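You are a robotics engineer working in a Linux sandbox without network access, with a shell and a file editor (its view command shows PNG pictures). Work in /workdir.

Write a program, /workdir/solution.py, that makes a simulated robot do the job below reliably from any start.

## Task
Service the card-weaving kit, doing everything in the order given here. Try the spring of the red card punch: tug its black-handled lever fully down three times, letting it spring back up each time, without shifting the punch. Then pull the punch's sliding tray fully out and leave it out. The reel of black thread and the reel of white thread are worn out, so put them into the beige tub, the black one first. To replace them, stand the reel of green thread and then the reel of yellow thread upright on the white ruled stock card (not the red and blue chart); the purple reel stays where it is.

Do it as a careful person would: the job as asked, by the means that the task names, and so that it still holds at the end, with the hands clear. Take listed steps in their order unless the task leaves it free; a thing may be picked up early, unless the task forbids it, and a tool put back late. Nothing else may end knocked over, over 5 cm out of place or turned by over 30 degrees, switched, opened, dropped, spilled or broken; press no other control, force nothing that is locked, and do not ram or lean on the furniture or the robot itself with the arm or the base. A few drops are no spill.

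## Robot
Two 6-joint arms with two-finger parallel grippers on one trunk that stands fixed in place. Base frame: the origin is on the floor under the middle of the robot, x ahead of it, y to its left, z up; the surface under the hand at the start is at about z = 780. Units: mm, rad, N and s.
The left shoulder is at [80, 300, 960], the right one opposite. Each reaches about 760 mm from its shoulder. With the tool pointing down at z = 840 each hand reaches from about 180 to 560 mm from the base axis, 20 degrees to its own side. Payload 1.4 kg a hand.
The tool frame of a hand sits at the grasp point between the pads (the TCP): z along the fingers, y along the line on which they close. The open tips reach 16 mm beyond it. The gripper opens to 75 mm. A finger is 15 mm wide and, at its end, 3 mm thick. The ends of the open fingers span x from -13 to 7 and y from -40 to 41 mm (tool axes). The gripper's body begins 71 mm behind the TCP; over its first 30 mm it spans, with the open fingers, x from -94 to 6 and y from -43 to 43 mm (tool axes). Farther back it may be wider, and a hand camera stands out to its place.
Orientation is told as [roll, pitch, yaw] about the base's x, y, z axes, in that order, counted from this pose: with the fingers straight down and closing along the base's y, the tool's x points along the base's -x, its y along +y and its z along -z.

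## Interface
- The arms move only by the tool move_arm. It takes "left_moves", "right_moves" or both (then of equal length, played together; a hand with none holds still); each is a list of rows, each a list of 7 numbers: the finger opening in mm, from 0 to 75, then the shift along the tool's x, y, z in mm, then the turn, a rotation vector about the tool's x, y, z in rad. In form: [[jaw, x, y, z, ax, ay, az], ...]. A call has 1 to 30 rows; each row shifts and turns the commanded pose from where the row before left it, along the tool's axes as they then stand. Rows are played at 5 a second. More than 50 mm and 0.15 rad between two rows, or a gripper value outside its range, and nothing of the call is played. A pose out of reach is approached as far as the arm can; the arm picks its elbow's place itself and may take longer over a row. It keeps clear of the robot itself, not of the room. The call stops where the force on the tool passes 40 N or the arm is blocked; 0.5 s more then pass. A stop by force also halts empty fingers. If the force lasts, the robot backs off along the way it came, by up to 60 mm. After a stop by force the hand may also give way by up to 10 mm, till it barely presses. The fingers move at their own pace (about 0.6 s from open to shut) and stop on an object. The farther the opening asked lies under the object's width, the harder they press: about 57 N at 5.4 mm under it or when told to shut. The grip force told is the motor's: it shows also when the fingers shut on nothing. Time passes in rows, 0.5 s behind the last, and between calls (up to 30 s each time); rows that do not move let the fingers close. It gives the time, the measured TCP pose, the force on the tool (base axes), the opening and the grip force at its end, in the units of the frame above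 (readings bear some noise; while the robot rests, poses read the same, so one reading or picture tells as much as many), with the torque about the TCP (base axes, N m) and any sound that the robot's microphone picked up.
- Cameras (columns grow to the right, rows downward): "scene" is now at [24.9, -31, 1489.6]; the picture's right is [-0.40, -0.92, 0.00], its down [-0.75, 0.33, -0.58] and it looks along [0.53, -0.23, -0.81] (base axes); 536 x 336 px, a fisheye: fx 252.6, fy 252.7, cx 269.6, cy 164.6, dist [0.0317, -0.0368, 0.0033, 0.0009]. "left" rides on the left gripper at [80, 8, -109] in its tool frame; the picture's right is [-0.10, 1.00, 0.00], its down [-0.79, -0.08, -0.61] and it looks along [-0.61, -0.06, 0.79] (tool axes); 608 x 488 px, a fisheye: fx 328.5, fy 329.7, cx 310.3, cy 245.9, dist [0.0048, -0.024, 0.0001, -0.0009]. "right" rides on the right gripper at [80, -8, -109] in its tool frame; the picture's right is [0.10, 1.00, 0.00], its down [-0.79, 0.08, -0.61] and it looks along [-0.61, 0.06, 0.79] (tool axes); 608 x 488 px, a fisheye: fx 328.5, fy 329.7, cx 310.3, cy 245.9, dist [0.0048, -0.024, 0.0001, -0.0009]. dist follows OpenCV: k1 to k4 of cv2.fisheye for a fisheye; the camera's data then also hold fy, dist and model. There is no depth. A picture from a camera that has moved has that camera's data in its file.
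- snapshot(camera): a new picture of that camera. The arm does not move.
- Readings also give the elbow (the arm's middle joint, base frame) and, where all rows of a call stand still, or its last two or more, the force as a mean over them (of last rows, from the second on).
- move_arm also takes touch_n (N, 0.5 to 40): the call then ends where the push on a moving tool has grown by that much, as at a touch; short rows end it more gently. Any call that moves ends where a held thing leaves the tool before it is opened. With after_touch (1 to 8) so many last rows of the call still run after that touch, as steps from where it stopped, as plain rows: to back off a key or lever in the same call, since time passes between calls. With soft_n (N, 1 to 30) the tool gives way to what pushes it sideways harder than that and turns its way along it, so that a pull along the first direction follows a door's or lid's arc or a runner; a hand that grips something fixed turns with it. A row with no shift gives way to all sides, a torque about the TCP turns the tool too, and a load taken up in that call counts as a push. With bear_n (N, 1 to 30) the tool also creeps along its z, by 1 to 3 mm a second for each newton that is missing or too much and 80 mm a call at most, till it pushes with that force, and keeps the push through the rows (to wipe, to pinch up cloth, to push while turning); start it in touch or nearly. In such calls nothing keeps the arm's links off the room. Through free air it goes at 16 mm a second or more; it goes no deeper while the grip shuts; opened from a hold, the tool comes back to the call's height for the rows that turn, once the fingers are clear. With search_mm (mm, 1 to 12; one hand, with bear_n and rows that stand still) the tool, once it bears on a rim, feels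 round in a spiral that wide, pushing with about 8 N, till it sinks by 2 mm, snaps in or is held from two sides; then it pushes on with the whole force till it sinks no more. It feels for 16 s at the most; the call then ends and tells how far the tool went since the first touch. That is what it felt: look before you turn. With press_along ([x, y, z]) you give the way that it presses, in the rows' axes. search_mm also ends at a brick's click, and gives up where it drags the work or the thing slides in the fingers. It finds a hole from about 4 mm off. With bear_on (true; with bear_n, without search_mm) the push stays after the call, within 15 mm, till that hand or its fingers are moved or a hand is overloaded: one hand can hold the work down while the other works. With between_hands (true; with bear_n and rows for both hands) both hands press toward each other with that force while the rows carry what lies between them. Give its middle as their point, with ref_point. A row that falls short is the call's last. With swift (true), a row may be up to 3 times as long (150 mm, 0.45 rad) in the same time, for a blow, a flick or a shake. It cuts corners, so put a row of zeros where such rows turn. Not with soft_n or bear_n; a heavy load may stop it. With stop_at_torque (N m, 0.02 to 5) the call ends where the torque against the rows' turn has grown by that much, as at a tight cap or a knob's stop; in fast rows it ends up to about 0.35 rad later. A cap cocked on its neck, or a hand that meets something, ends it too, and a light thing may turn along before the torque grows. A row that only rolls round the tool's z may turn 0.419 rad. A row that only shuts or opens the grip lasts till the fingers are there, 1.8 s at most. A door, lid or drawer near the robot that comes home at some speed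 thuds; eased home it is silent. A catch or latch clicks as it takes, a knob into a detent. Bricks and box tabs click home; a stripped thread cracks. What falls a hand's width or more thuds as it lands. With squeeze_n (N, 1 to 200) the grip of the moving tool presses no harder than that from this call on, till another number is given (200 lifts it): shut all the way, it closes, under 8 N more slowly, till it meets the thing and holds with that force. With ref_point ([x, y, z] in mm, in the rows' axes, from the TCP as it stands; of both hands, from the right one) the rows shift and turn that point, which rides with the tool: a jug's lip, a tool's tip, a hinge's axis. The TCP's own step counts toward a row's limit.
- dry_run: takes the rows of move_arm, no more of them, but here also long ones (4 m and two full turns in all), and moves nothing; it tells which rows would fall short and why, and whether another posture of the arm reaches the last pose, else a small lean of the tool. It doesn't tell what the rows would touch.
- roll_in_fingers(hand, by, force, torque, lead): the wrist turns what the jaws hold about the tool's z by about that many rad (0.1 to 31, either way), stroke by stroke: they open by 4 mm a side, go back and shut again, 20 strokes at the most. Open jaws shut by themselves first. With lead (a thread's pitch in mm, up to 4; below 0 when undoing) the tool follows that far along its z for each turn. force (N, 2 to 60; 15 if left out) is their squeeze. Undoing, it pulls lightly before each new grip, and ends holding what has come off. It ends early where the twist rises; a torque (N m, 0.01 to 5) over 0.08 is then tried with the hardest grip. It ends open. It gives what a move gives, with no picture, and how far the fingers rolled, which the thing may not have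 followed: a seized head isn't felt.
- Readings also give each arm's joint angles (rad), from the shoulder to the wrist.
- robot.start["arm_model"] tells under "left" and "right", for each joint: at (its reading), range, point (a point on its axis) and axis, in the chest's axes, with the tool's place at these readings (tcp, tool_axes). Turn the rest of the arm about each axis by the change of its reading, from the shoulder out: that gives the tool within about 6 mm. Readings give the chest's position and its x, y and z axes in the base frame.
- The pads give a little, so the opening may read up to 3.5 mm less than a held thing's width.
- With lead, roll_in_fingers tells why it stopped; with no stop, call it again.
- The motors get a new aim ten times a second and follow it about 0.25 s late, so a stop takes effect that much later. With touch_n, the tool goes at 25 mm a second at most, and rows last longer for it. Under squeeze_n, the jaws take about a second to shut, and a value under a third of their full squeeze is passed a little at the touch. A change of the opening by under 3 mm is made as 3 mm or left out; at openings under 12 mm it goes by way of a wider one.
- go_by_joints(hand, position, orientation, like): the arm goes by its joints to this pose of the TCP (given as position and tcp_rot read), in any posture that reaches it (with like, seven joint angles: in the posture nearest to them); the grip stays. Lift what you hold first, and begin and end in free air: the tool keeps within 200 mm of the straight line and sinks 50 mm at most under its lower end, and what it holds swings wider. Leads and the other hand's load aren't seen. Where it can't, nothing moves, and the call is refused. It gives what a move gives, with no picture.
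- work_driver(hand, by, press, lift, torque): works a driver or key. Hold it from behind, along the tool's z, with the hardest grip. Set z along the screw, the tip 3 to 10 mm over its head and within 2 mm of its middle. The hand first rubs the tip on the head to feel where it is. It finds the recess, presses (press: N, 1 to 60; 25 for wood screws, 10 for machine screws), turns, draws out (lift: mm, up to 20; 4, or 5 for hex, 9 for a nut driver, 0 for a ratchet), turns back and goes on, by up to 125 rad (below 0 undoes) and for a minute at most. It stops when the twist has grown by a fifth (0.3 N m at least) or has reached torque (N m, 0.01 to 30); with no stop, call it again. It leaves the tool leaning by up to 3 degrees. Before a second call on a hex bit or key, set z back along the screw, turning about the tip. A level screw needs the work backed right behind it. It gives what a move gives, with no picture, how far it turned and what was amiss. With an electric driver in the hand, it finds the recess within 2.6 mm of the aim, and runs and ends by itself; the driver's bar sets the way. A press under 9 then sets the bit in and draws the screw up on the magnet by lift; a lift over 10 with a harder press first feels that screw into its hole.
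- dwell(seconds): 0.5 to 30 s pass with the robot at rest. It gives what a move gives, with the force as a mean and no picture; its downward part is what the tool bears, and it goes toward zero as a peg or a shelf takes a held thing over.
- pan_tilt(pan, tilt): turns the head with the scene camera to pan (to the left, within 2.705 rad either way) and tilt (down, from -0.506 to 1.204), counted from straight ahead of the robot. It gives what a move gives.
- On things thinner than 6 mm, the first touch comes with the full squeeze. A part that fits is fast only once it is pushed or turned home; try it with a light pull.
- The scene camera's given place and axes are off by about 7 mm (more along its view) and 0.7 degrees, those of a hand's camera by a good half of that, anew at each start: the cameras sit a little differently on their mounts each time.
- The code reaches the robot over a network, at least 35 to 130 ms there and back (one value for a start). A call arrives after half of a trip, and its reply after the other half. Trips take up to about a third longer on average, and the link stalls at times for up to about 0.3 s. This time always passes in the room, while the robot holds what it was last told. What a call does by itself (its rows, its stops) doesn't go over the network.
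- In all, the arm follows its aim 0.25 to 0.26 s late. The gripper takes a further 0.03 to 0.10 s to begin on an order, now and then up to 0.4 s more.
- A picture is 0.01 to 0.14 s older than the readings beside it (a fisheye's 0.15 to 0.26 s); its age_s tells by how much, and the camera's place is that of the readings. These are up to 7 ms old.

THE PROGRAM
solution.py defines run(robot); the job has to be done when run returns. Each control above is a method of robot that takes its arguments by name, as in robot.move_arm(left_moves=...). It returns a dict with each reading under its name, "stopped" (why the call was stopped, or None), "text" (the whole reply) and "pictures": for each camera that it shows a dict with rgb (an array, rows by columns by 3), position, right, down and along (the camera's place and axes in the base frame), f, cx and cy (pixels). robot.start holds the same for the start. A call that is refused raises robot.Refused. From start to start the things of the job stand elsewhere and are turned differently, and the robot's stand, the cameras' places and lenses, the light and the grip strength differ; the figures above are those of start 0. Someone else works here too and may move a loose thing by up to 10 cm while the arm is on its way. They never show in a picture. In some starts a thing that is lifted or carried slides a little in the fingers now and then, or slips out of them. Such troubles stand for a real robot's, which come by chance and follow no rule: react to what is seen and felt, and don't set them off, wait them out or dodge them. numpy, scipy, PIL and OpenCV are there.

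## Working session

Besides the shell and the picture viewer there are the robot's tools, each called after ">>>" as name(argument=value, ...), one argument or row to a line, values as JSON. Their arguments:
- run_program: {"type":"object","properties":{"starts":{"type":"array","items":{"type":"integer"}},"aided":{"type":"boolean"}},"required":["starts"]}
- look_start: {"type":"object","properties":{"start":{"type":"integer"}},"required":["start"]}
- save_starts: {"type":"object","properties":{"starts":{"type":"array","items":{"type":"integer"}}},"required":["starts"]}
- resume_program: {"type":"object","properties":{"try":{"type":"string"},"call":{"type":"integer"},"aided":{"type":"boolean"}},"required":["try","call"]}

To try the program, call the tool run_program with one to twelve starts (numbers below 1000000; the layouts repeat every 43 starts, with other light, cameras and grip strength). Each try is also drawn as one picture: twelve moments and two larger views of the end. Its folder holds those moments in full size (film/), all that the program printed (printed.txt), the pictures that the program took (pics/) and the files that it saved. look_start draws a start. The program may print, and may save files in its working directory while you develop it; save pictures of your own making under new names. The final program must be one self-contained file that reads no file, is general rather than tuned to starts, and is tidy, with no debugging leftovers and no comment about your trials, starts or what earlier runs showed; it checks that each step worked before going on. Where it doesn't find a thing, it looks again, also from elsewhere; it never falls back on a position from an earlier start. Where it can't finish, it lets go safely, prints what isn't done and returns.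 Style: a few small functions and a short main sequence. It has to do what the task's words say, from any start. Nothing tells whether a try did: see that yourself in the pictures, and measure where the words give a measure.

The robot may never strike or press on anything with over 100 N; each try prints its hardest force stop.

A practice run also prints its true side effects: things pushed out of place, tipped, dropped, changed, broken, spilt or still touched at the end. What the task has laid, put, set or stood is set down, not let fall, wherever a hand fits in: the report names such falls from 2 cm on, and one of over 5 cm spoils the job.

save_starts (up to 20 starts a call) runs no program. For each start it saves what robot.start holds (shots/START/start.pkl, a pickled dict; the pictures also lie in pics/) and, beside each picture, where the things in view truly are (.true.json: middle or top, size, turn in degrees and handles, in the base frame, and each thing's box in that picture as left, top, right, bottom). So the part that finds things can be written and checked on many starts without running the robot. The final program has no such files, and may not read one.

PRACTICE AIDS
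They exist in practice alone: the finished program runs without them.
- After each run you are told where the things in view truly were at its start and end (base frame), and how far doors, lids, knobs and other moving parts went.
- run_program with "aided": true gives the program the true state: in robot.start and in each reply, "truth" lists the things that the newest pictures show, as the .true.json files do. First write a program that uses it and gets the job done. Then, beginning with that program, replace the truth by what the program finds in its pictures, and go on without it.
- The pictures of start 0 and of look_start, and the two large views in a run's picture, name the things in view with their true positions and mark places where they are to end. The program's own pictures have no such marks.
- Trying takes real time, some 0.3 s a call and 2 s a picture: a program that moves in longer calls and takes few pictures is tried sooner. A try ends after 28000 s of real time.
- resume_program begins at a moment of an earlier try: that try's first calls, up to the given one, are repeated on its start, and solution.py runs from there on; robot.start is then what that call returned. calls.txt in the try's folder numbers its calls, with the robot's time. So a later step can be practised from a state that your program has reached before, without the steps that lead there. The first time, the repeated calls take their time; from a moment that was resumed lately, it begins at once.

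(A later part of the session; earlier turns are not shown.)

```bash
cd /workdir && ls && wc -l src/* && cat dev/build.sh && cat src/a_geometry.py src/d_hand.py
```

```text
dev
pics
runs
shots
solution.py
src
start0
tmp
   71 src/a_geometry.py
  102 src/b_shapes.py
  141 src/c_camera.py
  202 src/d_hand.py
  128 src/e_find.py
  318 src/f_bench.py
  330 src/g_job.py
 1292 total
#!/bin/sh
cd /workdir; cat src/*.py > solution.py; [ "$1" = clean ] || cat dev/spy.py $1 >> solution.py; python3 -c "import ast;ast.parse(open('/workdir/solution.py').read())"
"""Service the card-weaving kit: try the punch, pull its tray, bin two reels and stand two new ones.

The hands calibrate themselves on the grain of the table, find things by fitting their known
shapes to the pictures, and choose every pose by its reach and its clearance. Units: mm, rad, N.
"""
import contextlib
import copy
import itertools

import cv2
import numpy as np
from scipy.spatial.transform import Rotation

TABLE = 780.0
X, Y, Z = np.eye(3)
rad = np.radians


class Failed(Exception):
    """A step that could not be done."""


# ---------------------------------------------------------------- geometry

def rigid(turn=(0, 0, 0), shift=(0, 0, 0)):
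    """Poses (..., 4, 4) from rotation vectors and shifts."""
    turn, shift = np.broadcast_arrays(np.asarray(turn, float), np.asarray(shift, float))
    pose = np.zeros(turn.shape[:-1] + (4, 4))
    pose[..., :3, :3] = Rotation.from_rotvec(np.array(turn.reshape(-1, 3))).as_matrix().reshape(turn.shape + (3,))
    pose[..., :3, 3], pose[..., 3, 3] = shift, 1
    return pose


def about(axis, angle):
    return rigid(np.multiply.outer(angle, axis))


def carry(pose, points):
    """Points (n, 3) of a pose's frame in its parent frame."""
    return points @ pose[..., :3, :3].swapaxes(-1, -2) + pose[..., None, :3, 3]


def place(pose):
    return pose[..., :3, 3]


def between(a, b):
    """Shift and turn from pose a to pose b, in a's axes."""
    step = np.linalg.inv(a) @ b
    return place(step), Rotation.from_matrix(step[..., :3, :3]).as_rotvec()


def length(v):
    return np.sqrt(np.einsum("...i,...i", v, v))


def bearing(v):
    return np.arctan2(v[..., 1], v[..., 0])


def wrap(angle):
    return (angle + np.pi) % (2 * np.pi) - np.pi


def grid(*axes):
    return np.stack(np.meshgrid(*axes, indexing="ij"), -1).reshape(-1, len(axes)).astype(float)


def attitude(yaw, tilt, lean=0.0):
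    """Tool axes: fingers down, tilted towards the heading yaw, then leant sideways."""
    return about(Z, yaw) @ about(X, lean) @ about(Y, np.pi - np.asarray(tilt))


# ---------------------------------------------------------------- arms

JOINTS = [0, 1, 3, 4, 5, 6]
OPEN, TOUCH = 75.0, 6.5
FINGERTIPS = np.array([[4.3, -39.6, 16.0], [4.3, 39.6, 16.0]])
# Likely size of the errors of: joint readings, arm base (turn, shift), tool length, camera mount (turn, shift).
ERROR_SIZES = np.r_[rad([0.8, 0.4, 0.6, 3.5, 3.5, 3.5]), rad([0.3, 0.4, 0.1]), [10, 10, 8], [2, 2, 4],
                    rad([0.3] * 3), [4] * 3]
SAG, BACKLASH = np.r_[0, rad(0.55), np.zeros(19)], rad(0.14)
STIFFNESS = np.array([1e5, 1e5, 1e5, 1.3e4, 1.3e4, 1.3e4])  # of the joints, N mm per rad
FRICTION = np.array([3.5, 11, 6, 5.5, 5.5, 5]) / 1000  # by how much they trail their aim
LONGEST_LEAD = 0.158  # an aim much farther ahead of a joint counts as a blocked arm


class Hand:
    """One arm: its kinematics, corrected by the errors found from its camera, and its moves."""

    def __init__(self, robot, side):
        start, model = robot.start, robot.start["arm_model"][side]
        chest = rigid(Rotation.from_matrix(np.transpose(start["chest axes"])).as_rotvec(), start["chest position"])
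        self.robot, self.side, self.reading, self.slack = robot, side, start, np.zeros(6)
        self.at, self.limits = np.array(model["at"])[JOINTS], np.array(model["range"])[JOINTS]
        self.limits += [0.06, -0.06]
        self.limits[2, 0] = 0.45  # short of the stretched elbow
        self.points = carry(chest, np.array(model["point"])[JOINTS])
        self.axes = np.array(model["axis"])[JOINTS] @ chest[:3, :3].T
        self.tool_at = chest @ rigid(Rotation.from_matrix(np.transpose(model["tool_axes"])).as_rotvec(), model["tcp"])
        self.mount = np.linalg.inv(self.nominal(self.q)) @ camera_pose(start["pictures"][side])
        self.errors, self.aim = SAG, self.q
        self.jaw, self.tips = OPEN, None
        self.held = self.load = self.way_back = None  # of a reel: its name, its pose in the tool's frame, its old place

    def told(self, name):
        return np.array(self.reading[f"{self.side}_{name}"])

    @property
    def q(self):
        return self.told("joint angles")[JOINTS] + self.slack

    def links(self, q):
        steps = rigid(self.axes * (q - self.at)[..., None], self.points) @ rigid(shift=-self.points)
        return list(itertools.accumulate(np.moveaxis(steps, -3, 0), np.matmul))

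    def nominal(self, q):
        """The tool's pose as the robot reckons it."""
        return self.links(q)[-1] @ self.tool_at

    def base(self):
        return rigid(self.errors[6:9], self.points[0] + self.errors[9:12]) @ rigid(shift=-self.points[0])

    def tool(self, q=None):
        """The tool's true pose."""
        q = self.q if q is None else q
        return self.base() @ self.nominal(q + self.errors[:6]) @ rigid(shift=self.errors[12:15])

    def lens(self):
        """The camera's true pose in the tool's frame."""
        return self.mount @ rigid(self.errors[15:18], self.errors[18:21])

    def heading(self, point):
        return bearing(point - self.points[0])

    def solve(self, poses):
        """Joint readings that give true tool poses (n, 4, 4), and which of them are in reach."""
        goals = np.linalg.inv(self.base()) @ poses @ rigid(shift=-self.errors[12:15])
        q = np.tile(self.at, (len(goals), 1))
        q[:, 0] = self.axes[0, 2] * self.heading(place(goals))
        q[:, 5] = 0
        for _ in range(16):
            links = np.stack(self.links(q + self.errors[:6]), 1)
            now = links[:, -1] @ self.tool_at
            shift, turn = between(now, goals)
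            axes = np.einsum("njab,jb->nja", links[..., :3, :3], self.axes)
            arms = place(now)[:, None] - np.einsum("njab,jb->nja", links[..., :3, :3], self.points) - place(links)
            effect = np.concatenate([np.cross(axes, arms) @ now[:, :3, :3], 200 * axes @ now[:, :3, :3]], 2)
            miss = np.c_[shift, 200 * turn]
            step = np.linalg.solve(effect @ effect.swapaxes(1, 2) + 25 * np.eye(6), effect @ miss[..., None])[..., 0]
            q = np.clip(q + step / np.maximum(1, np.abs(step).max(1, keepdims=True) / 0.4), *self.limits.T)
        return q, length(miss) < 0.5

    def room(self, things, poses):
        """Clearance of the hand, with what it holds, at tool poses."""
        room = gaps(things, poses, hand_balls(self.jaw)).min(0)
        return room if self.load is None else np.minimum(room, gaps(things, poses @ self.load, REEL_BALLS).min(0))

    def play(self, path, **options):
        """Command a row for each set of joint angles."""
        poses = self.nominal(np.vstack([self.aim, path]))
        rows = np.c_[(np.full(len(path), self.jaw), *between(poses[:-1], poses[1:]))].tolist()
        for first in range(0, len(rows), 30):
            before = self.q
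            self.reading = self.robot.move_arm(**{f"{self.side}_moves": rows[first:first + 30]}, **options)
            self.slack[0] = np.clip(self.slack[0] + before[0] - self.q[0], -BACKLASH, BACKLASH)
            if self.reading["stopped"]:
                self.aim = self.q
                raise Failed(f"the {self.side} arm stopped: {self.reading['stopped']}")
        self.aim = np.array(path[-1])

    def settle(self):
        """Forget an aim that the arm is plainly not following; the robot resets it where it falls short."""
        if np.abs(self.aim - self.q).max() > 0.07:
            self.aim = self.q

    def glide(self, way, pace=40.0, **options):
        """Ease through joint waypoints at up to pace mm a row."""
        way = np.vstack([self.aim, way])
        fine = np.vstack([np.linspace(a, b, 10, endpoint=False) for a, b in zip(way, way[1:])] + [way[-1]])
        poses = self.nominal(fine)
        shift, turn = between(poses[:-1], poses[1:])
        done = np.r_[0, np.cumsum(np.maximum(length(shift), 320 * length(turn)) + 1e-6)]
        count = int(done[-1] / pace) + 3
        stops = np.cumsum(np.minimum(np.minimum(np.arange(count), np.arange(count)[::-1]) + 1, 3))
        self.play(np.transpose([np.interp(stops / stops[-1] * done[-1], done, j) for j in fine.T]), **options)

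    def steer(self, pose, within=np.inf):
        """Make a short move to a tool pose, then take up what friction leaves till the hand is within so many mm."""
        q = self.solve(pose[None])[0][0]
        for _ in range(7):
            self.settle()
            self.glide([self.aim + q - self.q], pace=12)
            shift, turn = between(self.tool(), self.tool(q))
            if length(shift) < within and length(turn) < within / 60 or self.borne() > TOUCH:
                break

    def follow(self, path, within):
        """Come down a path, most exactly at its end. Returns whether it got there without bearing on something."""
        for left, pose in zip(range(len(path), 0, -1), path):
            self.steer(pose, within * min(left, 3))
            if self.borne() > TOUCH:
                return False
        return True

    def levers(self, q):
        """How the tool's place changes with each joint."""
        return place(self.tool(q + 1e-4 * np.eye(6)) - self.tool(q)) / 1e-4

    def haul(self, pose, direction, force, wary=True):
        """Draw what is gripped along a direction to a pose, with a force vector. Returns how many N it lacked.

        wary: a stop may be in the way, so the aim keeps near the arm.
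        """
        q = self.solve(pose[None])[0][0]
        levers = self.levers(q)
        lead = q - self.q + levers @ force / STIFFNESS + FRICTION * np.tanh((q - self.q) / 0.01)
        lead /= max(1, wary * np.abs(lead).max() / LONGEST_LEAD)
        self.glide([self.q + lead], 12, squeeze_n=3 + 0.8 * length(force))
        return place(pose - self.tool()) @ direction / ((levers @ direction) ** 2 / STIFFNESS).sum()

    def borne(self):
        return self.told("wrist_force")[2]

    def grip(self, jaw, force=30):
        """Set the fingers; returns their opening."""
        self.jaw = min(float(jaw), OPEN)
        self.play([self.aim] * 5, squeeze_n=force)
        return self.width()

    def width(self):
        return float(self.told("gripper_width"))

    def check_load(self):
        if self.held and self.width() < 18:
            raise Failed(f"the {self.held} reel has left the fingers")

    def view(self):
        """A picture from the hand at rest."""
        self.reading = self.robot.dwell(seconds=0.5)
        view = View(self.robot.snapshot(camera=self.side)["pictures"][self.side])
        view.hand, view.q, view.pose = self, self.q, self.tool() @ self.lens()
        for part in hand_parts(self.width()):
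            view.paint(view.free, carry(self.tool(), part), 0, 4)
        view.free[int(view.pixels(carry(self.tool(), np.array([[6.0, 0, -72]])))[0, 1]):] = 0
        return view


def calibrate(hand, views, ties):
    """Fit the arm's errors so that its views agree on the table's grain and show the fingertips where they are."""
    own = [v for v in views if v.hand is hand]
    ties = [tie for tie in ties if hand in (tie[0].hand, tie[1].hand)]

    def misfits(scaled):
        hand.errors = SAG + scaled * ERROR_SIZES
        for view, pose in zip(own, hand.tool(np.array([v.q for v in own])) @ hand.lens()):
            view.pose = pose
        parts = [np.zeros((0, 2))]
        for a, b, rays_a, rays_b in ties:
            here, there = on_table(a.pose, rays_a), on_table(b.pose, rays_b)
            spread = 0.008 * (length(here - place(a.pose)) + length(there - place(b.pose)))
            parts.append((here - there)[:, :2] / spread[:, None])
        tips = [] if hand.tips is None else 2 * (own[0].pixels(FINGERTIPS, hand.lens()) - hand.tips).ravel()
        return np.vstack(parts), np.r_[scaled, tips]

    scaled = (hand.errors - SAG) / ERROR_SIZES
    for outlier in (8, 4, 2, 1, 1, 1):
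        apart, rest = misfits(scaled)
        weight = 1 / (1 + (length(apart)[:, None] / outlier) ** 2)
        slopes = [np.r_[(weight * (a - apart)).ravel(), r - rest] / 0.01
                  for a, r in map(misfits, scaled + 0.01 * np.eye(len(scaled)))]
        scaled = scaled - np.linalg.lstsq(np.transpose(slopes), np.r_[(weight * apart).ravel(), rest], rcond=None)[0]
    misfits(scaled)
```

```bash
cd /workdir && cat src/g_job.py
```

```text
# ---------------------------------------------------------------- the punch

PULLS, LET_GO = rad(np.r_[0:31:3, 32.5]), 5  # angles of the lever, and the step at which it is let go
PINCH = rigid(shift=(3, 0, -7))  # the tool, seen from the middle of what its tips hold


def plan_lever(bench):
    """The way to the handle (3 poses), down its arc to just past the stop, and off it where it is let go.

    The fingers point as steeply as the reach allows, since the wrist is too soft for much force across them.
    """
    rest, options = bench.things["lever"], []
    handle = rigid(shift=place(rest @ about(Y, -PULLS) @ rigid(shift=-HANDLE * X)))
    tilts = rad(np.arange(46, 86, 0.5))[:, None] - 0.65 * PULLS
    arcs = handle @ attitude(bearing(rest[:3, 0]), tilts) @ PINCH
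    for hand in bench.hands:
        q, reached = hand.solve(arcs.reshape(-1, 4, 4))
        reached = (reached & (q[:, 2] > hand.limits[2, 0] + 0.03)).reshape(tilts.shape)
        if reached.any(0).all():
            least = reached.argmax(0)
            options.append((least.sum() + length(place(rest) - hand.points[0]) / 100, hand, least))
    if not options:
        raise Failed("the lever is out of reach")
    _, hand, least = min(options, key=lambda option: option[0])
    arc = arcs[least, np.arange(len(PULLS))]
    way_on, way_off = arc[0] @ rigid(shift=np.outer([-54, -36, -18], Z)), arc[LET_GO] @ rigid(shift=[-50 * Z])
    return hand, np.vstack([way_on, arc, way_off]), 64


def lever_angle(bench, hand):
    """How far down the lever is, going by the hand that holds it."""
    x, _, z = place(np.linalg.inv(bench.things["lever"]) @ hand.tool() @ np.linalg.inv(PINCH))
    return np.arctan2(-z, -x)


def slanted(hand, pose, down, inward):
    """A downward force plus as much of an inward one as takes load off the wrist."""
    forces = down + np.outer(np.arange(23), inward)
    bend = np.abs(forces @ hand.levers(hand.solve(pose[None])[0][0])[3]) / STIFFNESS[3]
    return forces[(np.maximum(bend, 0.05) + 0.002 * length(forces)).argmin()]


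def pull_down(bench, hand, arc):
    """Pull the gripped lever along its arc till more force takes it no farther. Returns whether that was its stop."""
    force, top = 5.0, lever_angle(bench, hand)
    for step in np.minimum(np.arange(1, len(PULLS) + 6), len(PULLS) - 1):
        inward, _, up = (bench.things["lever"] @ about(Y, -PULLS[step]))[:3, :3].T
        before, at_stop = lever_angle(bench, hand), PULLS[step] > LEVER_TRAVEL
        lacking = hand.haul(arc[step], -up, slanted(hand, arc[step], -force * up, inward), wary=at_stop)
        if hand.width() < 30:
            return False
        if force > 21 and before - top > LEVER_TRAVEL - rad(1.5) and lever_angle(bench, hand) < before + rad(0.8):
            return True
        force = min(force + 1.4 + np.clip(lacking, -1, 1.5), 28)
    return False


def tug_lever(bench, count):
    """Grip the handle, pull it down, ease off and let it spring back."""
    if bench.tugs >= count:
        return
    hand, path = bench.approach("lever", lambda: plan_lever(bench))
    if not hand.follow(path[1:4], 2.5) or not 30 < hand.grip(0, 8) < 40:
        raise Failed("the lever's handle was missed")
    bench.tugs += pull_down(bench, hand, path[3:])
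    way = hand.solve(path[3:])[0]
    hand.glide(way[LET_GO:-3][::-1], 12)
    hand.grip(64)
    hand.glide(way[-1:], 12)
    if bench.tugs < count:
        raise Failed("the lever did not go fully down")


def see_lever_up(bench):
    """The look before each tug shows that the lever is up; this is the look after the last."""
    bench.approach("lever", lambda: plan_lever(bench))


def plan_tray(bench):
    """The way to the tab (4 poses), out along the runner, and up (1 pose)."""
    tab, left = bench.things["tray"], TRAY_TRAVEL - bench.pulled
    first, last, hurry, height = grid(rad(np.arange(25, 60, 3)), rad(np.arange(10, 50, 5)), [1, 1.5], [0, 4]).T
    share = np.linspace(0, 1, 7)
    tilts = first[:, None] + (last - first)[:, None] * np.minimum(hurry[:, None] * share, 1)
    pulls = (tab @ rigid(shift=np.outer(height, Z))[:, None] @ rigid(shift=np.outer(-left * share, X))
             @ attitude(0, tilts) @ rigid(shift=(2, 0, -6)))
    paths = np.concatenate([way_in(pulls[:, 0], 42, 0.6)[:, :-1], pulls, way_in(pulls[:, -1], 45, 0)[:, :1]], 1)
    costs = 6 * np.abs(first - last) + 2 * np.abs(first - 0.7) + hurry + height / 4
    _, hand, index = bench.choose(bench.hands, paths, costs, 52, without(bench.things, "tray"), room=15)
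    return hand, paths[index], 52


def pull_tray(bench):
    """Pinch the tray's tab, draw it to its stop and see that it stays there."""
    bench.inspect("punch")
    hand, path = bench.approach("tray", lambda: plan_tray(bench))
    if not hand.follow(path[1:4], 2) or not 26 < hand.grip(0, 15) < 40:
        raise Failed("the tray's tab was missed")
    out = -bench.things["punch"][:3, 0]
    force, end = 2.5, rigid(shift=4 * out) @ path[-2]
    for pose in [*path[4:-1], *[end] * 6]:
        before = place(hand.tool())
        force = min(force + np.clip(hand.haul(pose, out, force * out), pose is end, 1.5), 10)
        if (before - place(end)) @ out > -9 and (place(hand.tool()) - before) @ out < 0.7:
            break
    hand.haul(hand.tool(), out, 0 * out)
    hand.grip(52)
    hand.steer(path[-1])
    slides = bench.things["punch"] @ rigid(shift=TAB - np.outer(np.arange(0, TRAY_TRAVEL + 6), X))
    tab = best("tray", [bench.look(hand)], slides)[0]
    bench.pulled = (place(tab) - place(slides[0])) @ out
    bench.note("punch", bench.things["punch"])
    if bench.pulled < TRAY_TRAVEL - 6:
        raise Failed("the tray is not fully out")


# ---------------------------------------------------------------- the reels

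PICK_JAW, RELEASE_JAW = 46, {"tub": 36, "card": 46}


def standing_error(bench, hand, axes):
    """The least lean at which a hand can set a reel on the card, for each of its axes in the tool's frame."""
    yaw, tilt = grid(YAWS, rad(np.arange(-45, 51, 5))).T
    poses = rigid(shift=place(bench.things["card"]) + 50 * Z) @ attitude(yaw, tilt)
    ups = poses[hand.solve(poses)[1], 2, :3]
    return np.arccos(np.abs(axes @ ups.T).max(1, initial=0).clip(0, 1))


def plan_pick(bench, name, goal):
    """The way to a reel, for a hand and in a hold that can take it to its goal."""
    reel = bench.things[name]
    axis = reel[:3, 2] * np.copysign(1, reel[2, 2])
    yaw, tilt, lean = grid(YAWS, rad(np.arange(0 if upright(reel) else -45, 56, 5)), rad(np.arange(-24, 25, 8))).T
    turns = attitude(yaw, tilt, lean)
    askew = np.abs(np.arcsin(turns[:, :3, 1] @ axis))
    fair = askew < (0.43 if upright(reel) else 0.15)
    turns, costs = turns[fair], (4 * np.abs(tilt - 0.25) + 6 * np.abs(lean) + 25 * askew)[fair]
    which, along, slant = grid(np.arange(len(turns)), [4, 9, 13] if upright(reel) else [-7, 0, 7], [0, 0.4]).T
    which = which.astype(int)
    goals = rigid(shift=place(reel) + np.outer(along, axis)) @ turns[which] @ rigid(shift=(2, 0, -9))
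    costs = costs[which] + np.abs(along - 9 * upright(reel) * (goal == "tub")) / 3 + 2 * slant
    paths, loads, options = way_in(goals, 52, slant), np.linalg.inv(goals) @ reel, []
    things = {**without(bench.things, name), "gripped": reel}
    for hand in bench.hands:
        if goal == "card":
            extra = 400 * standing_error(bench, hand, axis @ turns[:, :3, :3])[which] ** 2
        else:
            extra = max(0, length((place(bench.things["tub"]) - hand.points[0])[:2]) - 600)
        with contextlib.suppress(Failed):
            options.append(bench.choose([hand], paths, costs + extra, PICK_JAW, things, loads=loads))
    if not options:
        raise Failed(f"no way to grip the {name} reel")
    _, hand, index = min(options, key=lambda option: option[0])
    return hand, paths[index], PICK_JAW


def on_card(bench, hand):
    """Tool axes that hold the reel upright and spots that leave room for a second, each with their costs."""
    up = -hand.load[:3, 2] * np.copysign(1, hand.load[2, 2])
    yaw, off = grid(YAWS, rad(np.arange(-20, 21, 5))).T
    spots = grid([-38, -30, -15, 0, 15, 30, 38], [-12, 0, 12], [0])
    return (attitude(yaw, np.arctan2(-up[0], -up[2]) + off, np.arcsin(up[1])), 400 * off ** 2,
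            carry(bench.things["card"], spots), np.abs(np.abs(spots[:, 0]) - 30) / 5 + np.abs(spots[:, 1]) / 4)


def in_tub(bench, hand):
    """Tool axes, and spots as low in the tub as the hand may get and to one side, each with their costs."""
    middle = place(bench.things["tub"])
    yaw, tilt, lean = rad(grid(np.arange(-45, 46, 15), np.arange(10, 56, 5), [-16, -8, 0, 8, 16])).T
    spots = np.vstack([ring(radius, z, count) for radius, count in ((27, 16), (14, 6)) for z in range(2, 35, 4)])
    spots = spots[spots[:, 0] > -15]
    return (attitude(hand.heading(middle) + yaw, tilt, lean), 4 * np.abs(tilt - 0.25) + 4 * np.abs(lean),
            carry(rigid(hand.heading(middle) * Z, middle), spots), (spots[:, 2] / 5) ** 2 - np.minimum(np.abs(spots[:, 1]), 19))


def plan_put(bench, hand, goal):
    """The way to set the held reel down on the card or in the tub."""
    turns, turn_costs, spots, spot_costs = (on_card if goal == "card" else in_tub)(bench, hand)
    spots[:, 2] += bench.floor(spots) - TABLE
    feet = place(turns @ hand.load)
    feet[:, 2] = carry(turns @ hand.load, REEL_BALLS[:, :3])[..., 2].min(1)
    goals = (rigid(shift=spots[:, None] - feet) @ turns).reshape(-1, 4, 4)
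    paths = way_in(goals, 52, 0.2) if goal == "card" else way_in(goals, 115, 0.15, 0.1, 7)
    things = {"binned" if name in bench.binned else name: pose for name, pose in bench.things.items()}
    _, _, index = bench.choose([hand], paths, np.add.outer(spot_costs, turn_costs).ravel(), RELEASE_JAW[goal], things,
                               room=10, loads=np.broadcast_to(hand.load, goals.shape))
    return hand, paths[index], hand.jaw


def pick(bench, name, goal):
    """Grip a reel and lift it. Returns the hand."""
    hand, path = bench.approach(name, lambda: plan_pick(bench, name, goal))
    if not hand.follow(path[1:], 1.6) or not 20 < hand.grip(0, 20) < 36:
        raise Failed(f"the {name} reel was missed")
    hand.held, hand.load, hand.way_back = name, np.linalg.inv(hand.tool()) @ bench.things.pop(name), path
    hand.load[1, 3] = 0  # the fingers have centred it
    for pose in path[-2::-1]:
        hand.steer(pose)
    bench.look(hand)
    hand.check_load()
    return hand


def let_go(bench, hand, jaw):
    bench.things[hand.held], hand.held, hand.load = hand.tool() @ hand.load, None, None
    hand.grip(jaw)


def set_down(bench, hand, path, jaw, feel):
    """Bring the held reel down a path, feel for the ground if asked, let go and back off."""
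    hand.follow(path[1:], 2)
    for _ in range(4 * feel):
        if hand.borne() < TOUCH - 1:
            hand.steer(rigid(shift=-3 * Z) @ hand.tool())
    hand.check_load()
    if hand.tool()[2, 3] > path[-1, 2, 3] + 10:
        bench.things["snag"] = rigid(shift=place(hand.tool() @ hand.load) - 2 * REEL_HALF * Z)
        raise Failed(f"the {hand.held} reel met something on its way down")
    let_go(bench, hand, jaw)
    for pose in path[-2::-1]:
        if pose[2, 3] > hand.tool()[2, 3] + 5:
            hand.steer(pose)
    hand.grip(OPEN)


def put(bench, hand, goal):
    name = hand.held
    try:
        hand, path = bench.approach(goal, lambda: plan_put(bench, hand, goal))
    finally:
        bench.things.pop("snag", None)
    set_down(bench, hand, path, RELEASE_JAW[goal], feel=goal == "card")
    if goal == "tub":
        bench.binned.add(name)


def arrived(bench, name, goal):
    """Look whether a reel is in the tub, or stands wholly on the card."""
    bench.inspect(goal)
    if not (name in bench.binned and bench.within("tub", place(bench.things[name]))):
        bench.binned.discard(name)
        bench.inspect(name)
    reel = bench.things[name]
    if goal == "tub":
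        return bench.within("tub", place(reel))
    x, y, _ = np.abs(place(np.linalg.inv(bench.things["card"]) @ reel))
    return upright(reel) and x < 63.5 - REEL_RADIUS and y < 38 - REEL_RADIUS


def move_reel(bench, name, goal):
    """Take a reel to its goal, unless it is there, and see that it has arrived."""
    hand = bench.working
    if not (hand and hand.held):
        if arrived(bench, name, goal):
            return
        hand = pick(bench, name, goal)
    put(bench, hand, goal)
    if not arrived(bench, name, goal):
        raise Failed(f"the {name} reel is not where it was put")


# ---------------------------------------------------------------- the job

def recover(bench):
    """After a mishap, free the working hand; a reel that it still holds stays in it."""
    hand = bench.working
    if hand is None:
        return
    hand.reading = bench.robot.dwell(seconds=1.5)
    hand.settle()
    if hand.held and hand.width() < 18:
        name = hand.held
        let_go(bench, hand, PICK_JAW)
        below = place(bench.things[name])
        bench.things[name] = rigid(shift=[*below[:2], bench.floor(below) + REEL_HALF])
    elif not hand.held:
        hand.grip(max(hand.jaw, hand.width() + 16))
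    bench.withdraw(hand)


def retry(bench, step, *arguments):
    for left in range(5)[::-1]:
        try:
            return step(bench, *arguments)
        except (Failed, bench.robot.Refused) as trouble:
            print(trouble)
            with contextlib.suppress(Failed, bench.robot.Refused):
                recover(bench)
            if not left:
                raise


def clear_hands(bench):
    """Take a reel that is still held back to where it came from, and draw the hand away."""
    hand = bench.working
    if hand and hand.held:
        bench.travel(hand, hand.way_back[0], 25)
        set_down(bench, hand, hand.way_back, PICK_JAW, feel=True)
    if hand:
        bench.park(hand)


STEPS = [
    ("the first tug at the lever", tug_lever, 1),
    ("the second tug", tug_lever, 2),
    ("the third tug", tug_lever, 3),
    ("seeing the lever spring back", see_lever_up),
    ("pulling the tray out", pull_tray),
    ("the black reel into the tub", move_reel, "black", "tub"),
    ("the white reel into the tub", move_reel, "white", "tub"),
    ("the green reel onto the card", move_reel, "green", "card"),
    ("the yellow reel onto the card", move_reel, "yellow", "card"),
    ("seeing that the green reel still stands there", move_reel, "green", "card"),
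]


def run(robot):
    bench, left = Bench(robot), list(STEPS)
    try:
        bench.explore()
        while left:
            retry(bench, *left[0][1:])
            left.pop(0)
    except (Failed, robot.Refused) as trouble:
        print(f"Stopped: {trouble}. Not done: {', '.join(step[0] for step in left)}.")
    with contextlib.suppress(Failed, robot.Refused):
        retry(bench, clear_hands)
```

```bash
cd /workdir && cat src/b_shapes.py src/f_bench.py
```

```text
# ---------------------------------------------------------------- solid shapes

LEVER_PIVOT, LEVER_UP, HANDLE = (120, 0, 83), rad(40.4), 181.0
LEVER_TRAVEL = rad(29.3)  # with the tray in
TAB, TRAY_TRAVEL = np.array([-25.0, 0, 33]), 120.0
REELS = ("black", "white", "green", "yellow", "purple")
REEL_RADIUS, REEL_HALF = 14.0, 21.5


def lever_frame(pulled):
    """The lever in the punch's frame, its handle along -x."""
    return rigid(shift=LEVER_PIVOT) @ about(Y, LEVER_UP - np.asarray(pulled))


def outside(excess):
    return length(np.maximum(excess, 0)) + np.minimum(excess.max(-1), 0)


def box_gap(p, middle, half):
    return outside(np.abs(p - middle) - half)


def wall_gap(p, foot, rim, height):
    """Distance to the wall of a round vessel."""
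    v, wall = np.stack([length(p[..., :2]) - foot, p[..., 2]], -1), np.array([rim - foot, height])
    return length(v - np.clip(v @ wall / (wall @ wall), 0, 1)[..., None] * wall) - 2


def reel_gap(p):
    return outside(np.stack([length(p[..., :2]) - REEL_RADIUS, np.abs(p[..., 2]) - REEL_HALF], -1))


SOLIDS = {
    "punch": lambda p: np.minimum.reduce([box_gap(p, (0, 0, 7.5), (150, 55, 7.5)),
                                          box_gap(p, (75, 0, 30), (75, 54, 30)),
                                          box_gap(p, (116, 0, 77), (18, 16, 18))]),
    "lever": lambda p: box_gap(p, (-96, 0, 0), (96, 18, 9)),
    "tray": lambda p: np.minimum(box_gap(p, (0, 0, 0), (3, 17, 14)), box_gap(p, (70, 0, -12), (60, 43, 3))),
    "tub": lambda p: wall_gap(p, 49, 60.5, 94),
    "dish": lambda p: wall_gap(p, 32, 46.5, 32),
    **dict.fromkeys(("gripped", "binned"), lambda p: 2 * reel_gap(p)),  # these need only half the room
    **dict.fromkeys((*REELS, "snag"), reel_gap),
}


def gaps(things, poses, balls):
    """Distances (1 + things, n) from a body of balls (x, y, z, radius) at n poses to the table and each thing."""
    points = carry(poses, balls[:, :3]).astype(np.float32)
    found = [points[..., 2] - TABLE]
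    for name in things.keys() & SOLIDS.keys():
        local = (points - np.float32(place(things[name]))) @ np.float32(things[name][:3, :3])
        near = length(local) < balls[:, 3] + (100 if name in REELS else 240)
        found.append(np.full(near.shape, 99, np.float32))
        found[-1][near] = SOLIDS[name](local[near])
    return (np.array(found) - np.float32(balls[:, 3])).min(-1)


def crowding(clear, room):
    """The cost of clearances (things, n) that are less than the room wanted."""
    return np.where(clear > 0, (8 * np.maximum(1 - clear / room, 0)) ** 2, np.inf).sum(0)


def without(things, name):
    return {key: pose for key, pose in things.items() if key != name}


def hand_parts(jaw):
    """Points on the two fingers and the palm, in the tool's frame."""
    z, across, out = np.vstack([grid(np.arange(16, -72, -4), [0, 1], [0, 1]), grid(np.arange(16, -20, -5), [0.5], [0, 1])]).T
    back = np.interp(-z, [-16, 2, 44, 55, 71], [-5, -21, -50, -62, -94])
    thick = np.interp(-z, [-16, 10, 55], [2.5, 7, 23])
    finger = np.c_[6 + (back - 6) * across, jaw / 2 + thick * out, z]
    return finger, finger * [1, -1, 1], grid(np.linspace(-94, 6, 6), np.linspace(-45, 45, 5), [-69, -101])


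def hand_balls(jaw):
    """The whole hand, with its camera, stalk and wrist, as balls in the tool's frame."""
    points = np.vstack(hand_parts(jaw))
    stalk = [(x, 0, -112, 7) for x in range(-10, 80, 10)] + [(84, 0, -113, 21)]
    wrist = [(-44, 0, z, 34) for z in range(-110, -250, -30)] + [(-95, 0, -185, 38)]
    return np.vstack([np.c_[points, np.zeros(len(points))], stalk, wrist])


def ring(radius, z, count=12):
    angle = np.arange(count) * 2 * np.pi / count
    return np.c_[radius * np.cos(angle), radius * np.sin(angle), np.full(count, z)]


REEL_BALLS = np.c_[np.vstack([ring(REEL_RADIUS, z) for z in (-REEL_HALF, 0, REEL_HALF)]), np.zeros(36)]


def staves(foot, rim, height):
    """The wall of a round vessel, as flat pieces."""
    edges = np.stack([ring(foot, 0, 16), ring(rim, height, 16)], 1)
    return list(np.concatenate([edges, np.roll(edges, 1, 0)], 1))


# The corners of the convex pieces with which things block the view.
PIECES = {"tub": staves(50, 62, 95), "dish": staves(33, 47.5, 33), "punch": [grid([0, 150], [-54, 54], [0, 60])],
          **dict.fromkeys(REELS, [REEL_BALLS[:, :3]])}


# ---------------------------------------------------------------- the bench: what is where, and how to get there

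GUESS, FOUND, LIKELY, SURE = 0.4, 0.55, 0.6, 0.65  # scores of a fit
LEVEL = X + Y
LYING = about(Z, np.arange(12) * np.pi / 12) @ about(Y, np.pi / 2)
# For the search of each thing: the grid's step and the turns that look different.
SEARCHES = {"punch": (16, np.arange(40) * np.pi / 20), "card": (12, np.arange(12) * np.pi / 12),
            "dish": (6, [0]), "tub": (10, [0]), **dict.fromkeys(REELS, (4, [0]))}
# Views that calibrate a hand: heading in the sweep, tilt, yaw, lean (degrees), reach and height over the table.
SURVEY = [(-32, 8, 10, 0, 330, 200), (-24, 32, 30, -12, 520, 190), (-12, 12, -35, 14, 390, 170),
          (0, 0, 50, 0, 280, 170), (2, 34, -10, 0, 540, 180), (14, 14, 30, -16, 400, 200),
          (24, 30, -35, 12, 490, 200), (32, 6, -15, 0, 330, 190)]
YAWS = rad(np.arange(0, 360, 10))


def upright(reel):
    return abs(reel[2, 2]) > 0.97


def way_in(goals, rise, slant, pitch=0.0, steps=4):
    """Paths (n, steps, 4, 4) that come down by rise to goal poses, from slant back and tilted further by pitch."""
    share, back = np.linspace(1, 0, steps)[:, None], np.cross(Z, goals[:, :3, 1])
    shift = share[..., None] * rise * (Z + np.reshape(slant, (-1, 1)) * back)
    return (rigid(shift=shift) @ goals @ about(Y, -share * pitch)).swapaxes(0, 1)


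class Bench:
    """Both hands, their views so far, and the poses of the things."""

    def __init__(self, robot):
        self.robot, self.things, self.views, self.ties = robot, {}, [], []
        self.hands = [Hand(robot, side) for side in ("right", "left")]
        self.working, self.tugs, self.pulled, self.binned = None, 0, 0.0, set()

    def within(self, name, points):
        """Whether points lie over the inside of the tub or the dish."""
        if name not in self.things:
            return np.zeros(np.shape(points)[:-1], bool)
        return length((points - place(self.things[name]))[..., :2]) < {"tub": 55, "dish": 42}[name]

    def floor(self, points):
        return TABLE + 4 * (self.within("tub", points) | self.within("dish", points))

    def note(self, name, pose):
        self.things[name] = pose
        if name == "punch":
            self.things.update(lever=pose @ lever_frame(0), tray=pose @ rigid(shift=TAB - self.pulled * X))

    def vacant(self, name, spots):
        """The spots that no other thing of the same kind takes up."""
        kind, room = (REELS, 24) if name in REELS else (("tub", "dish", "card"), 70)
        for other in without(self.things, name).keys() & kind:
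            spots = spots[length((spots - place(self.things[other]))[:, :2]) > room]
        return spots

    def search(self, name, views, middle=None, lying=False):
        """Look for a thing in views, around a point or anywhere in reach."""
        step, turns = SEARCHES[name]
        if middle is None:
            spots = grid(np.arange(-200, 950, step), np.arange(-1100, 1100, step), [TABLE])
            reach = np.min([length((spots - hand.points[0])[:, :2]) for hand in self.hands], 0)
            spots = spots[(reach > 200) & (reach < 780)]
        else:
            spots = grid(*(np.arange(m - 130, m + 130, step) for m in middle[:2]), [TABLE])
        if name in REELS:
            spots[:, 2] = self.floor(spots) + (REEL_RADIUS if lying else REEL_HALF)
        turns = LYING if lying else about(Z, np.array(turns))
        poses = (rigid(shift=self.vacant(name, spots))[:, None] @ turns).reshape(-1, 4, 4)
        return fit(name, views, poses, 0.08 * Z * (len(turns) > 1), step / 2 * LEVEL)

    def obstacles(self, name, view):
        """A view with what the other things, and a reel in the hand, hide of a thing."""
        things = without(self.things, "punch" if name in ("lever", "tray") else name)
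        if view.hand.held:
            things[view.hand.held] = view.hand.tool(view.q) @ view.hand.load
        return view.behind(things)

    def update(self, name, view, doubt=0.0):
        """Find a known thing again, at its place or else around it. Returns whether it was found.

        doubt: by how much a new place must fit better than the old one to be believed.
        """
        old, views = self.things[name], [self.obstacles(name, view)]
        turns = name in ("punch", "card") or name in REELS and not upright(old)
        pattern = "shaded " * (name in REELS) + name
        if name in SEARCHES:
            pose, score = fit(pattern, views, old[None], 0.03 * Z * turns, 4 * LEVEL)
        else:
            pose, score = best(name, views, old @ rigid(shift=np.outer(np.arange(-10, 10, 0.5), Y)))
        if score < SURE and name in SEARCHES:
            elsewhere = self.search(name, views, place(old))
            pose, score = elsewhere if elsewhere[1] > max(SURE, score + 0.15) else (pose, score)
        if score >= max(FOUND, best(pattern, views, old[None])[1]) + doubt:
            self.note(name, pose)
        return score >= FOUND

    def look_in_tub(self, name, view):
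        """See where a reel that is in the tub has come to rest."""
        spots = carry(self.things["tub"], grid(*[np.arange(-39, 40, 3)] * 2, [4]))
        spots = rigid(shift=self.vacant(name, spots[length((spots - place(self.things["tub"]))[:, :2]) < 39]))
        views, found = [self.obstacles(name, view)], []
        for turns, height in ((np.eye(4)[None], REEL_HALF), (LYING, REEL_RADIUS)):
            poses = (spots[:, None] @ rigid(shift=height * Z) @ turns).reshape(-1, 4, 4)
            found.append(fit("shaded " + name, views, poses, 0.08 * Z, 1.5 * LEVEL))
        pose, score = max(found, key=lambda each: each[1])
        if score >= FOUND:
            self.note(name, pose)
        return score >= FOUND

    def sight(self, name, eyes, point):
        """Clearance of the lines of sight from camera places to a point of a thing."""
        line = rigid(shift=point + np.linspace(0.1, 0.9, 15)[:, None, None] * (eyes - point)).reshape(-1, 4, 4)
        return gaps(without(self.things, name), line, np.zeros((1, 4)))[1:].min(0, initial=99).reshape(15, -1).min(0)

    def look(self, hand):
        """Take a view and tie it to the earlier ones by the table's grain."""
        view = hand.view()
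        view.find_grain()
        for other in sorted(self.views, key=lambda v: length(place(v.pose) - place(view.pose)))[:6]:
            shared = shared_grain(view, other)
            if shared:
                self.ties.append((view, other, *shared))
        self.views.append(view)
        if hand.tips is not None:
            calibrate(hand, self.views, self.ties)
        view.find_tones(300)
        return view

    def in_plain_view(self, name, view):
        point, eye = place(self.things[name]) + 20 * Z, place(view.pose)
        return (np.isfinite(view.read(view.tones, point[None, None])).all() and length(point - eye) < 400
                and self.sight(name, eye[None], point)[0] > 8)

    def refresh(self, hand, wanted):
        """Look, and bring the things in plain view up to date. Returns whether the wanted one is among them."""
        view, found = self.look(hand), False
        hand.check_load()
        for name in [name for name in (*SEARCHES, "lever", "tray") if name in self.things]:
            if name == wanted:
                found = self.update(name, view)
            elif name in self.binned:
                if wanted == "tub":
                    self.look_in_tub(name, view)
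            elif name in SEARCHES and self.in_plain_view(name, view):
                self.update(name, view, doubt=0.1)
        return found

    def choose(self, hands, paths, costs, jaw, things, room=12.0, loads=None):
        """Cost, hand and index of the cheapest path of tool poses (n, steps, 4, 4), given reach and clearance.

        loads: the pose in the tool's frame of the reel that is carried along each path.
        """
        least, balls, goals = (np.inf, None, None), hand_balls(jaw), paths[:, -1]
        for hand in hands:
            swing = np.abs(wrap(bearing(goals[:, :3, 1]) - np.pi / 2 - hand.heading(place(goals))))
            own = np.where(swing < 2.3, costs + 2 * swing + length(place(goals) - hand.points[0]) / 200, np.inf)
            for batch in np.array_split(np.argsort(own), len(own) // 400 + 1):
                worst = np.zeros(len(batch))
                for step in range(paths.shape[1])[::-1]:
                    batch, worst = (each[own[batch] + worst < least[0]] for each in (batch, worst))
                    if not len(batch):
                        break
                    q, reached = hand.solve(paths[batch, step])
                    batch, worst, q = batch[reached], worst[reached], q[reached]
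                    cost = 20 * np.maximum(0.2 - np.minimum(q - hand.limits[:, 0], hand.limits[:, 1] - q).min(1), 0)
                    cost += crowding(gaps(things, paths[batch, step], balls), room)
                    if loads is not None:
                        clear = gaps(without(things, "gripped"), paths[batch, step] @ loads[batch], REEL_BALLS)
                        cost += crowding(clear[1:] + 2, 9)
                    worst = np.maximum(worst, cost)
                if (own[batch] + worst < least[0]).any():
                    least = (own[batch] + worst).min(), hand, batch[(own[batch] + worst).argmin()]
        if least[1] is None:
            raise Failed("no clear way within reach")
        return least

    def travel(self, hand, pose, pace=40.0):
        """Go to a tool pose by the joints, in an arch as high as the things on the way ask."""
        if self.working not in (None, hand):
            self.park(self.working)
        self.working = hand
        hand.settle()
        along = np.linspace(0, 1, 25)[:, None]
        line = hand.aim + along * (hand.solve(pose[None])[0][0] - hand.aim)
        arches = grid([0], -np.arange(0, 0.7, 0.06), [0, 0.25], [0], [0], [0])
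        ways = np.clip(line + arches[:, None] * np.sin(np.pi * along) ** 0.5, *hand.limits.T)
        poses, points = hand.tool(ways.reshape(-1, 6)), place(hand.tool(line))
        lack = np.zeros(len(ways))
        for things, wanted in ((self.things, 28), ({}, 100 if hand.load is None else 25)):
            room = hand.room(things, poses).reshape(len(ways), -1)
            wanted = np.minimum(wanted, np.minimum(room[0, 0] + 0.3 * length(points - points[0]),
                                                   room[0, -1] + 0.3 * length(points - points[-1])))
            lack += np.maximum(wanted - 2 - room, 0).max(1) * (1 if things else 0.1)
        hand.glide(ways[lack.argmin(), 1:], pace)

    def around(self, hand, heading, reach, height):
        """A pose in the arm's own polar terms."""
        return rigid(heading * Z, [*hand.points[0, :2], TABLE + height]) @ rigid(shift=reach * X)

    def park(self, hand):
        self.working = None
        self.travel(hand, self.around(hand, rad(25) * np.sign(hand.points[0, 1]), 250, 210) @ attitude(0, rad(5)))
        self.working = None

    def survey(self, hand):
        """Sweep the table with a hand's camera, and calibrate the hand on those views."""
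        punch, outward, views = self.things["punch"], np.sign(hand.points[0, 1]), []
        middle = outward * np.clip(outward * (hand.heading(place(punch)) + bearing(punch[:3, 0])) / 2, -0.35, 1.0)
        for heading, tilt, yaw, lean, reach, height in SURVEY:
            pose = self.around(hand, middle + rad(heading), reach, height) @ attitude(rad(yaw), rad(tilt), rad(lean))
            while hand.room(self.things, pose[None])[0] < 55:
                pose = rigid(shift=10 * Z - 10 * about(Z, middle + rad(heading))[:3, 0]) @ pose
            self.travel(hand, pose)
            views.append(self.look(hand))
        hand.tips = np.array([find_fingertip(views, uv) for uv in views[0].pixels(FINGERTIPS, hand.lens())])
        calibrate(hand, self.views, self.ties)

    def view_point(self, hands, name, point, side):
        """Bring a hand's camera to where it sees a point, from the side asked if it can. Returns the hand."""
        yaw, tilt, distance = grid(YAWS, rad(np.arange(0, 56, 5)), [155, 210]).T
        poses = rigid(shift=point) @ attitude(yaw, tilt) @ rigid(shift=np.outer(distance, (0.1, 0, -1)))
        hidden = np.maximum(15 - self.sight(name, place(poses @ hands[0].lens()), point), 0)
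        nearest = min(hands, key=lambda hand: length(point - hand.points[0]))
        costs = 8 * np.abs(tilt - 0.2) + 8 * np.abs(wrap(yaw - nearest.heading(point) - side)) + distance / 50 + 2 * hidden
        _, hand, index = self.choose(hands, poses[:, None], costs, OPEN, self.things, room=50)
        self.travel(hand, poses[index])
        return hand

    def inspect(self, name, hands=None):
        """Look at a thing afresh; if it is not about its old place, from other sides and then all over."""
        hands, first = hands or self.hands, len(self.views)
        for side in (0, 0.8, -0.8):
            hand = self.view_point(hands, name, place(self.things[name]) + 15 * Z, side)
            if self.refresh(hand, name) or side and self.locate(name, self.views[first:], place(self.things[name])):
                return
        self.hunt(name, hands, first)

    def locate(self, name, views, middle=None, least=LIKELY):
        """Search for a thing in several views; a reel may lie or lean. Returns whether it was found."""
        found = [self.search(name, views, middle)]
        if name in REELS and found[0][1] < SURE:
            pose, _ = self.search(name, views, middle, lying=True)
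            found.append(fit(name, views, pose[None], 0.2, 3))
        pose, score = max(found, key=lambda each: each[1])
        if score >= least:
            self.note(name, pose)
        return score >= least

    def hunt(self, name, hands, first):
        """Sweep all that the hands reach for a thing; a reel that was lost may be in the tub."""
        if name in REELS and name in self.things:
            self.inspect("tub", hands)
            if self.look_in_tub(name, self.views[-1]):
                return
        for hand in hands:
            for heading in rad(np.array([45, 20, -5, -30, -55, -80])) * -np.sign(hand.points[0, 1]):
                for reach in (420, 600):
                    with contextlib.suppress(Failed):
                        self.view_point([hand], name, place(self.around(hand, heading, reach, 40)), 0)
                    self.look(hand)
                if self.locate(name, self.views[-4:]):
                    return
        if not self.locate(name, self.views[first:], least=FOUND):
            raise Failed(f"the {name} {'reel ' * (name in REELS)}is nowhere to be seen")

    def glance(self, pan):
        """A view from the head."""
        self.robot.pan_tilt(pan=pan, tilt=0.9)
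        self.robot.dwell(seconds=0.5)
        view = View(self.robot.snapshot(camera="scene")["pictures"]["scene"])
        view.find_tones(900)
        return view

    def explore(self):
        """Find the punch from the head, then calibrate both hands and find everything with them."""
        for hand in self.hands:
            hand.glide(hand.solve((rigid(shift=[-30, 0, 70]) @ hand.tool())[None])[0])
            self.park(hand)
        views = [self.glance(pan) for pan in (0, -0.7)]
        if not (self.locate("punch", views)
                or self.locate("punch", views + [self.glance(pan) for pan in (-1.4, 0.7, 1.4)], least=GUESS)):
            raise Failed("the punch is nowhere to be seen")
        for hand in self.hands:
            self.survey(hand)
        self.hands = [hand for hand in self.hands if sum(tie[0].hand is hand for tie in self.ties) >= 6]
        if not self.hands:
            raise Failed("the table's grain is too faint to steer by")
        for name in SEARCHES:
            middle = place(self.things[name]) if name in self.things else None
            if not self.locate(name, self.views, middle) and name != "purple":
                self.hunt(name, self.hands, 0)

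    def approach(self, name, plan):
        """Hover at the start of a planned path till a look shows nothing moved. Returns the hand and the path."""
        for _ in range(5):
            hand, path, jaw = plan()
            before = dict(self.things)
            self.travel(hand, path[0], 25 if hand.held else 40)
            if not hand.held:
                hand.grip(jaw)
            hand.steer(path[0], 5)
            if not self.refresh(hand, name):
                self.inspect(name if name in SEARCHES else "punch", [hand] if hand.held else None)
            elif all(length(place(self.things[key] - before[key])) < 8 for key in before):
                return hand, self.things[name] @ np.linalg.inv(before[name]) @ path
        raise Failed(f"could not get over the {name}")

    def withdraw(self, hand):
        """Back a hand out of wherever it is, by the clearest way up."""
        rise = 120 if self.within("tub", place(hand.tool())) else 50
        slant, pitch = grid([0, 0.15, 0.3, 0.6, 1.5], [0, 0.2]).T
        ways = way_in(np.tile(hand.tool(), (len(slant), 1, 1)), rise, slant, pitch, 6)[:, -2::-1]
        poses = ways.reshape(-1, 4, 4)
        room = np.where(hand.solve(poses)[1], np.minimum(hand.room(self.things, poses), 15), -20)
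        for pose in ways[room.reshape(len(ways), -1).sum(1).argmax()]:
            hand.steer(pose)
```

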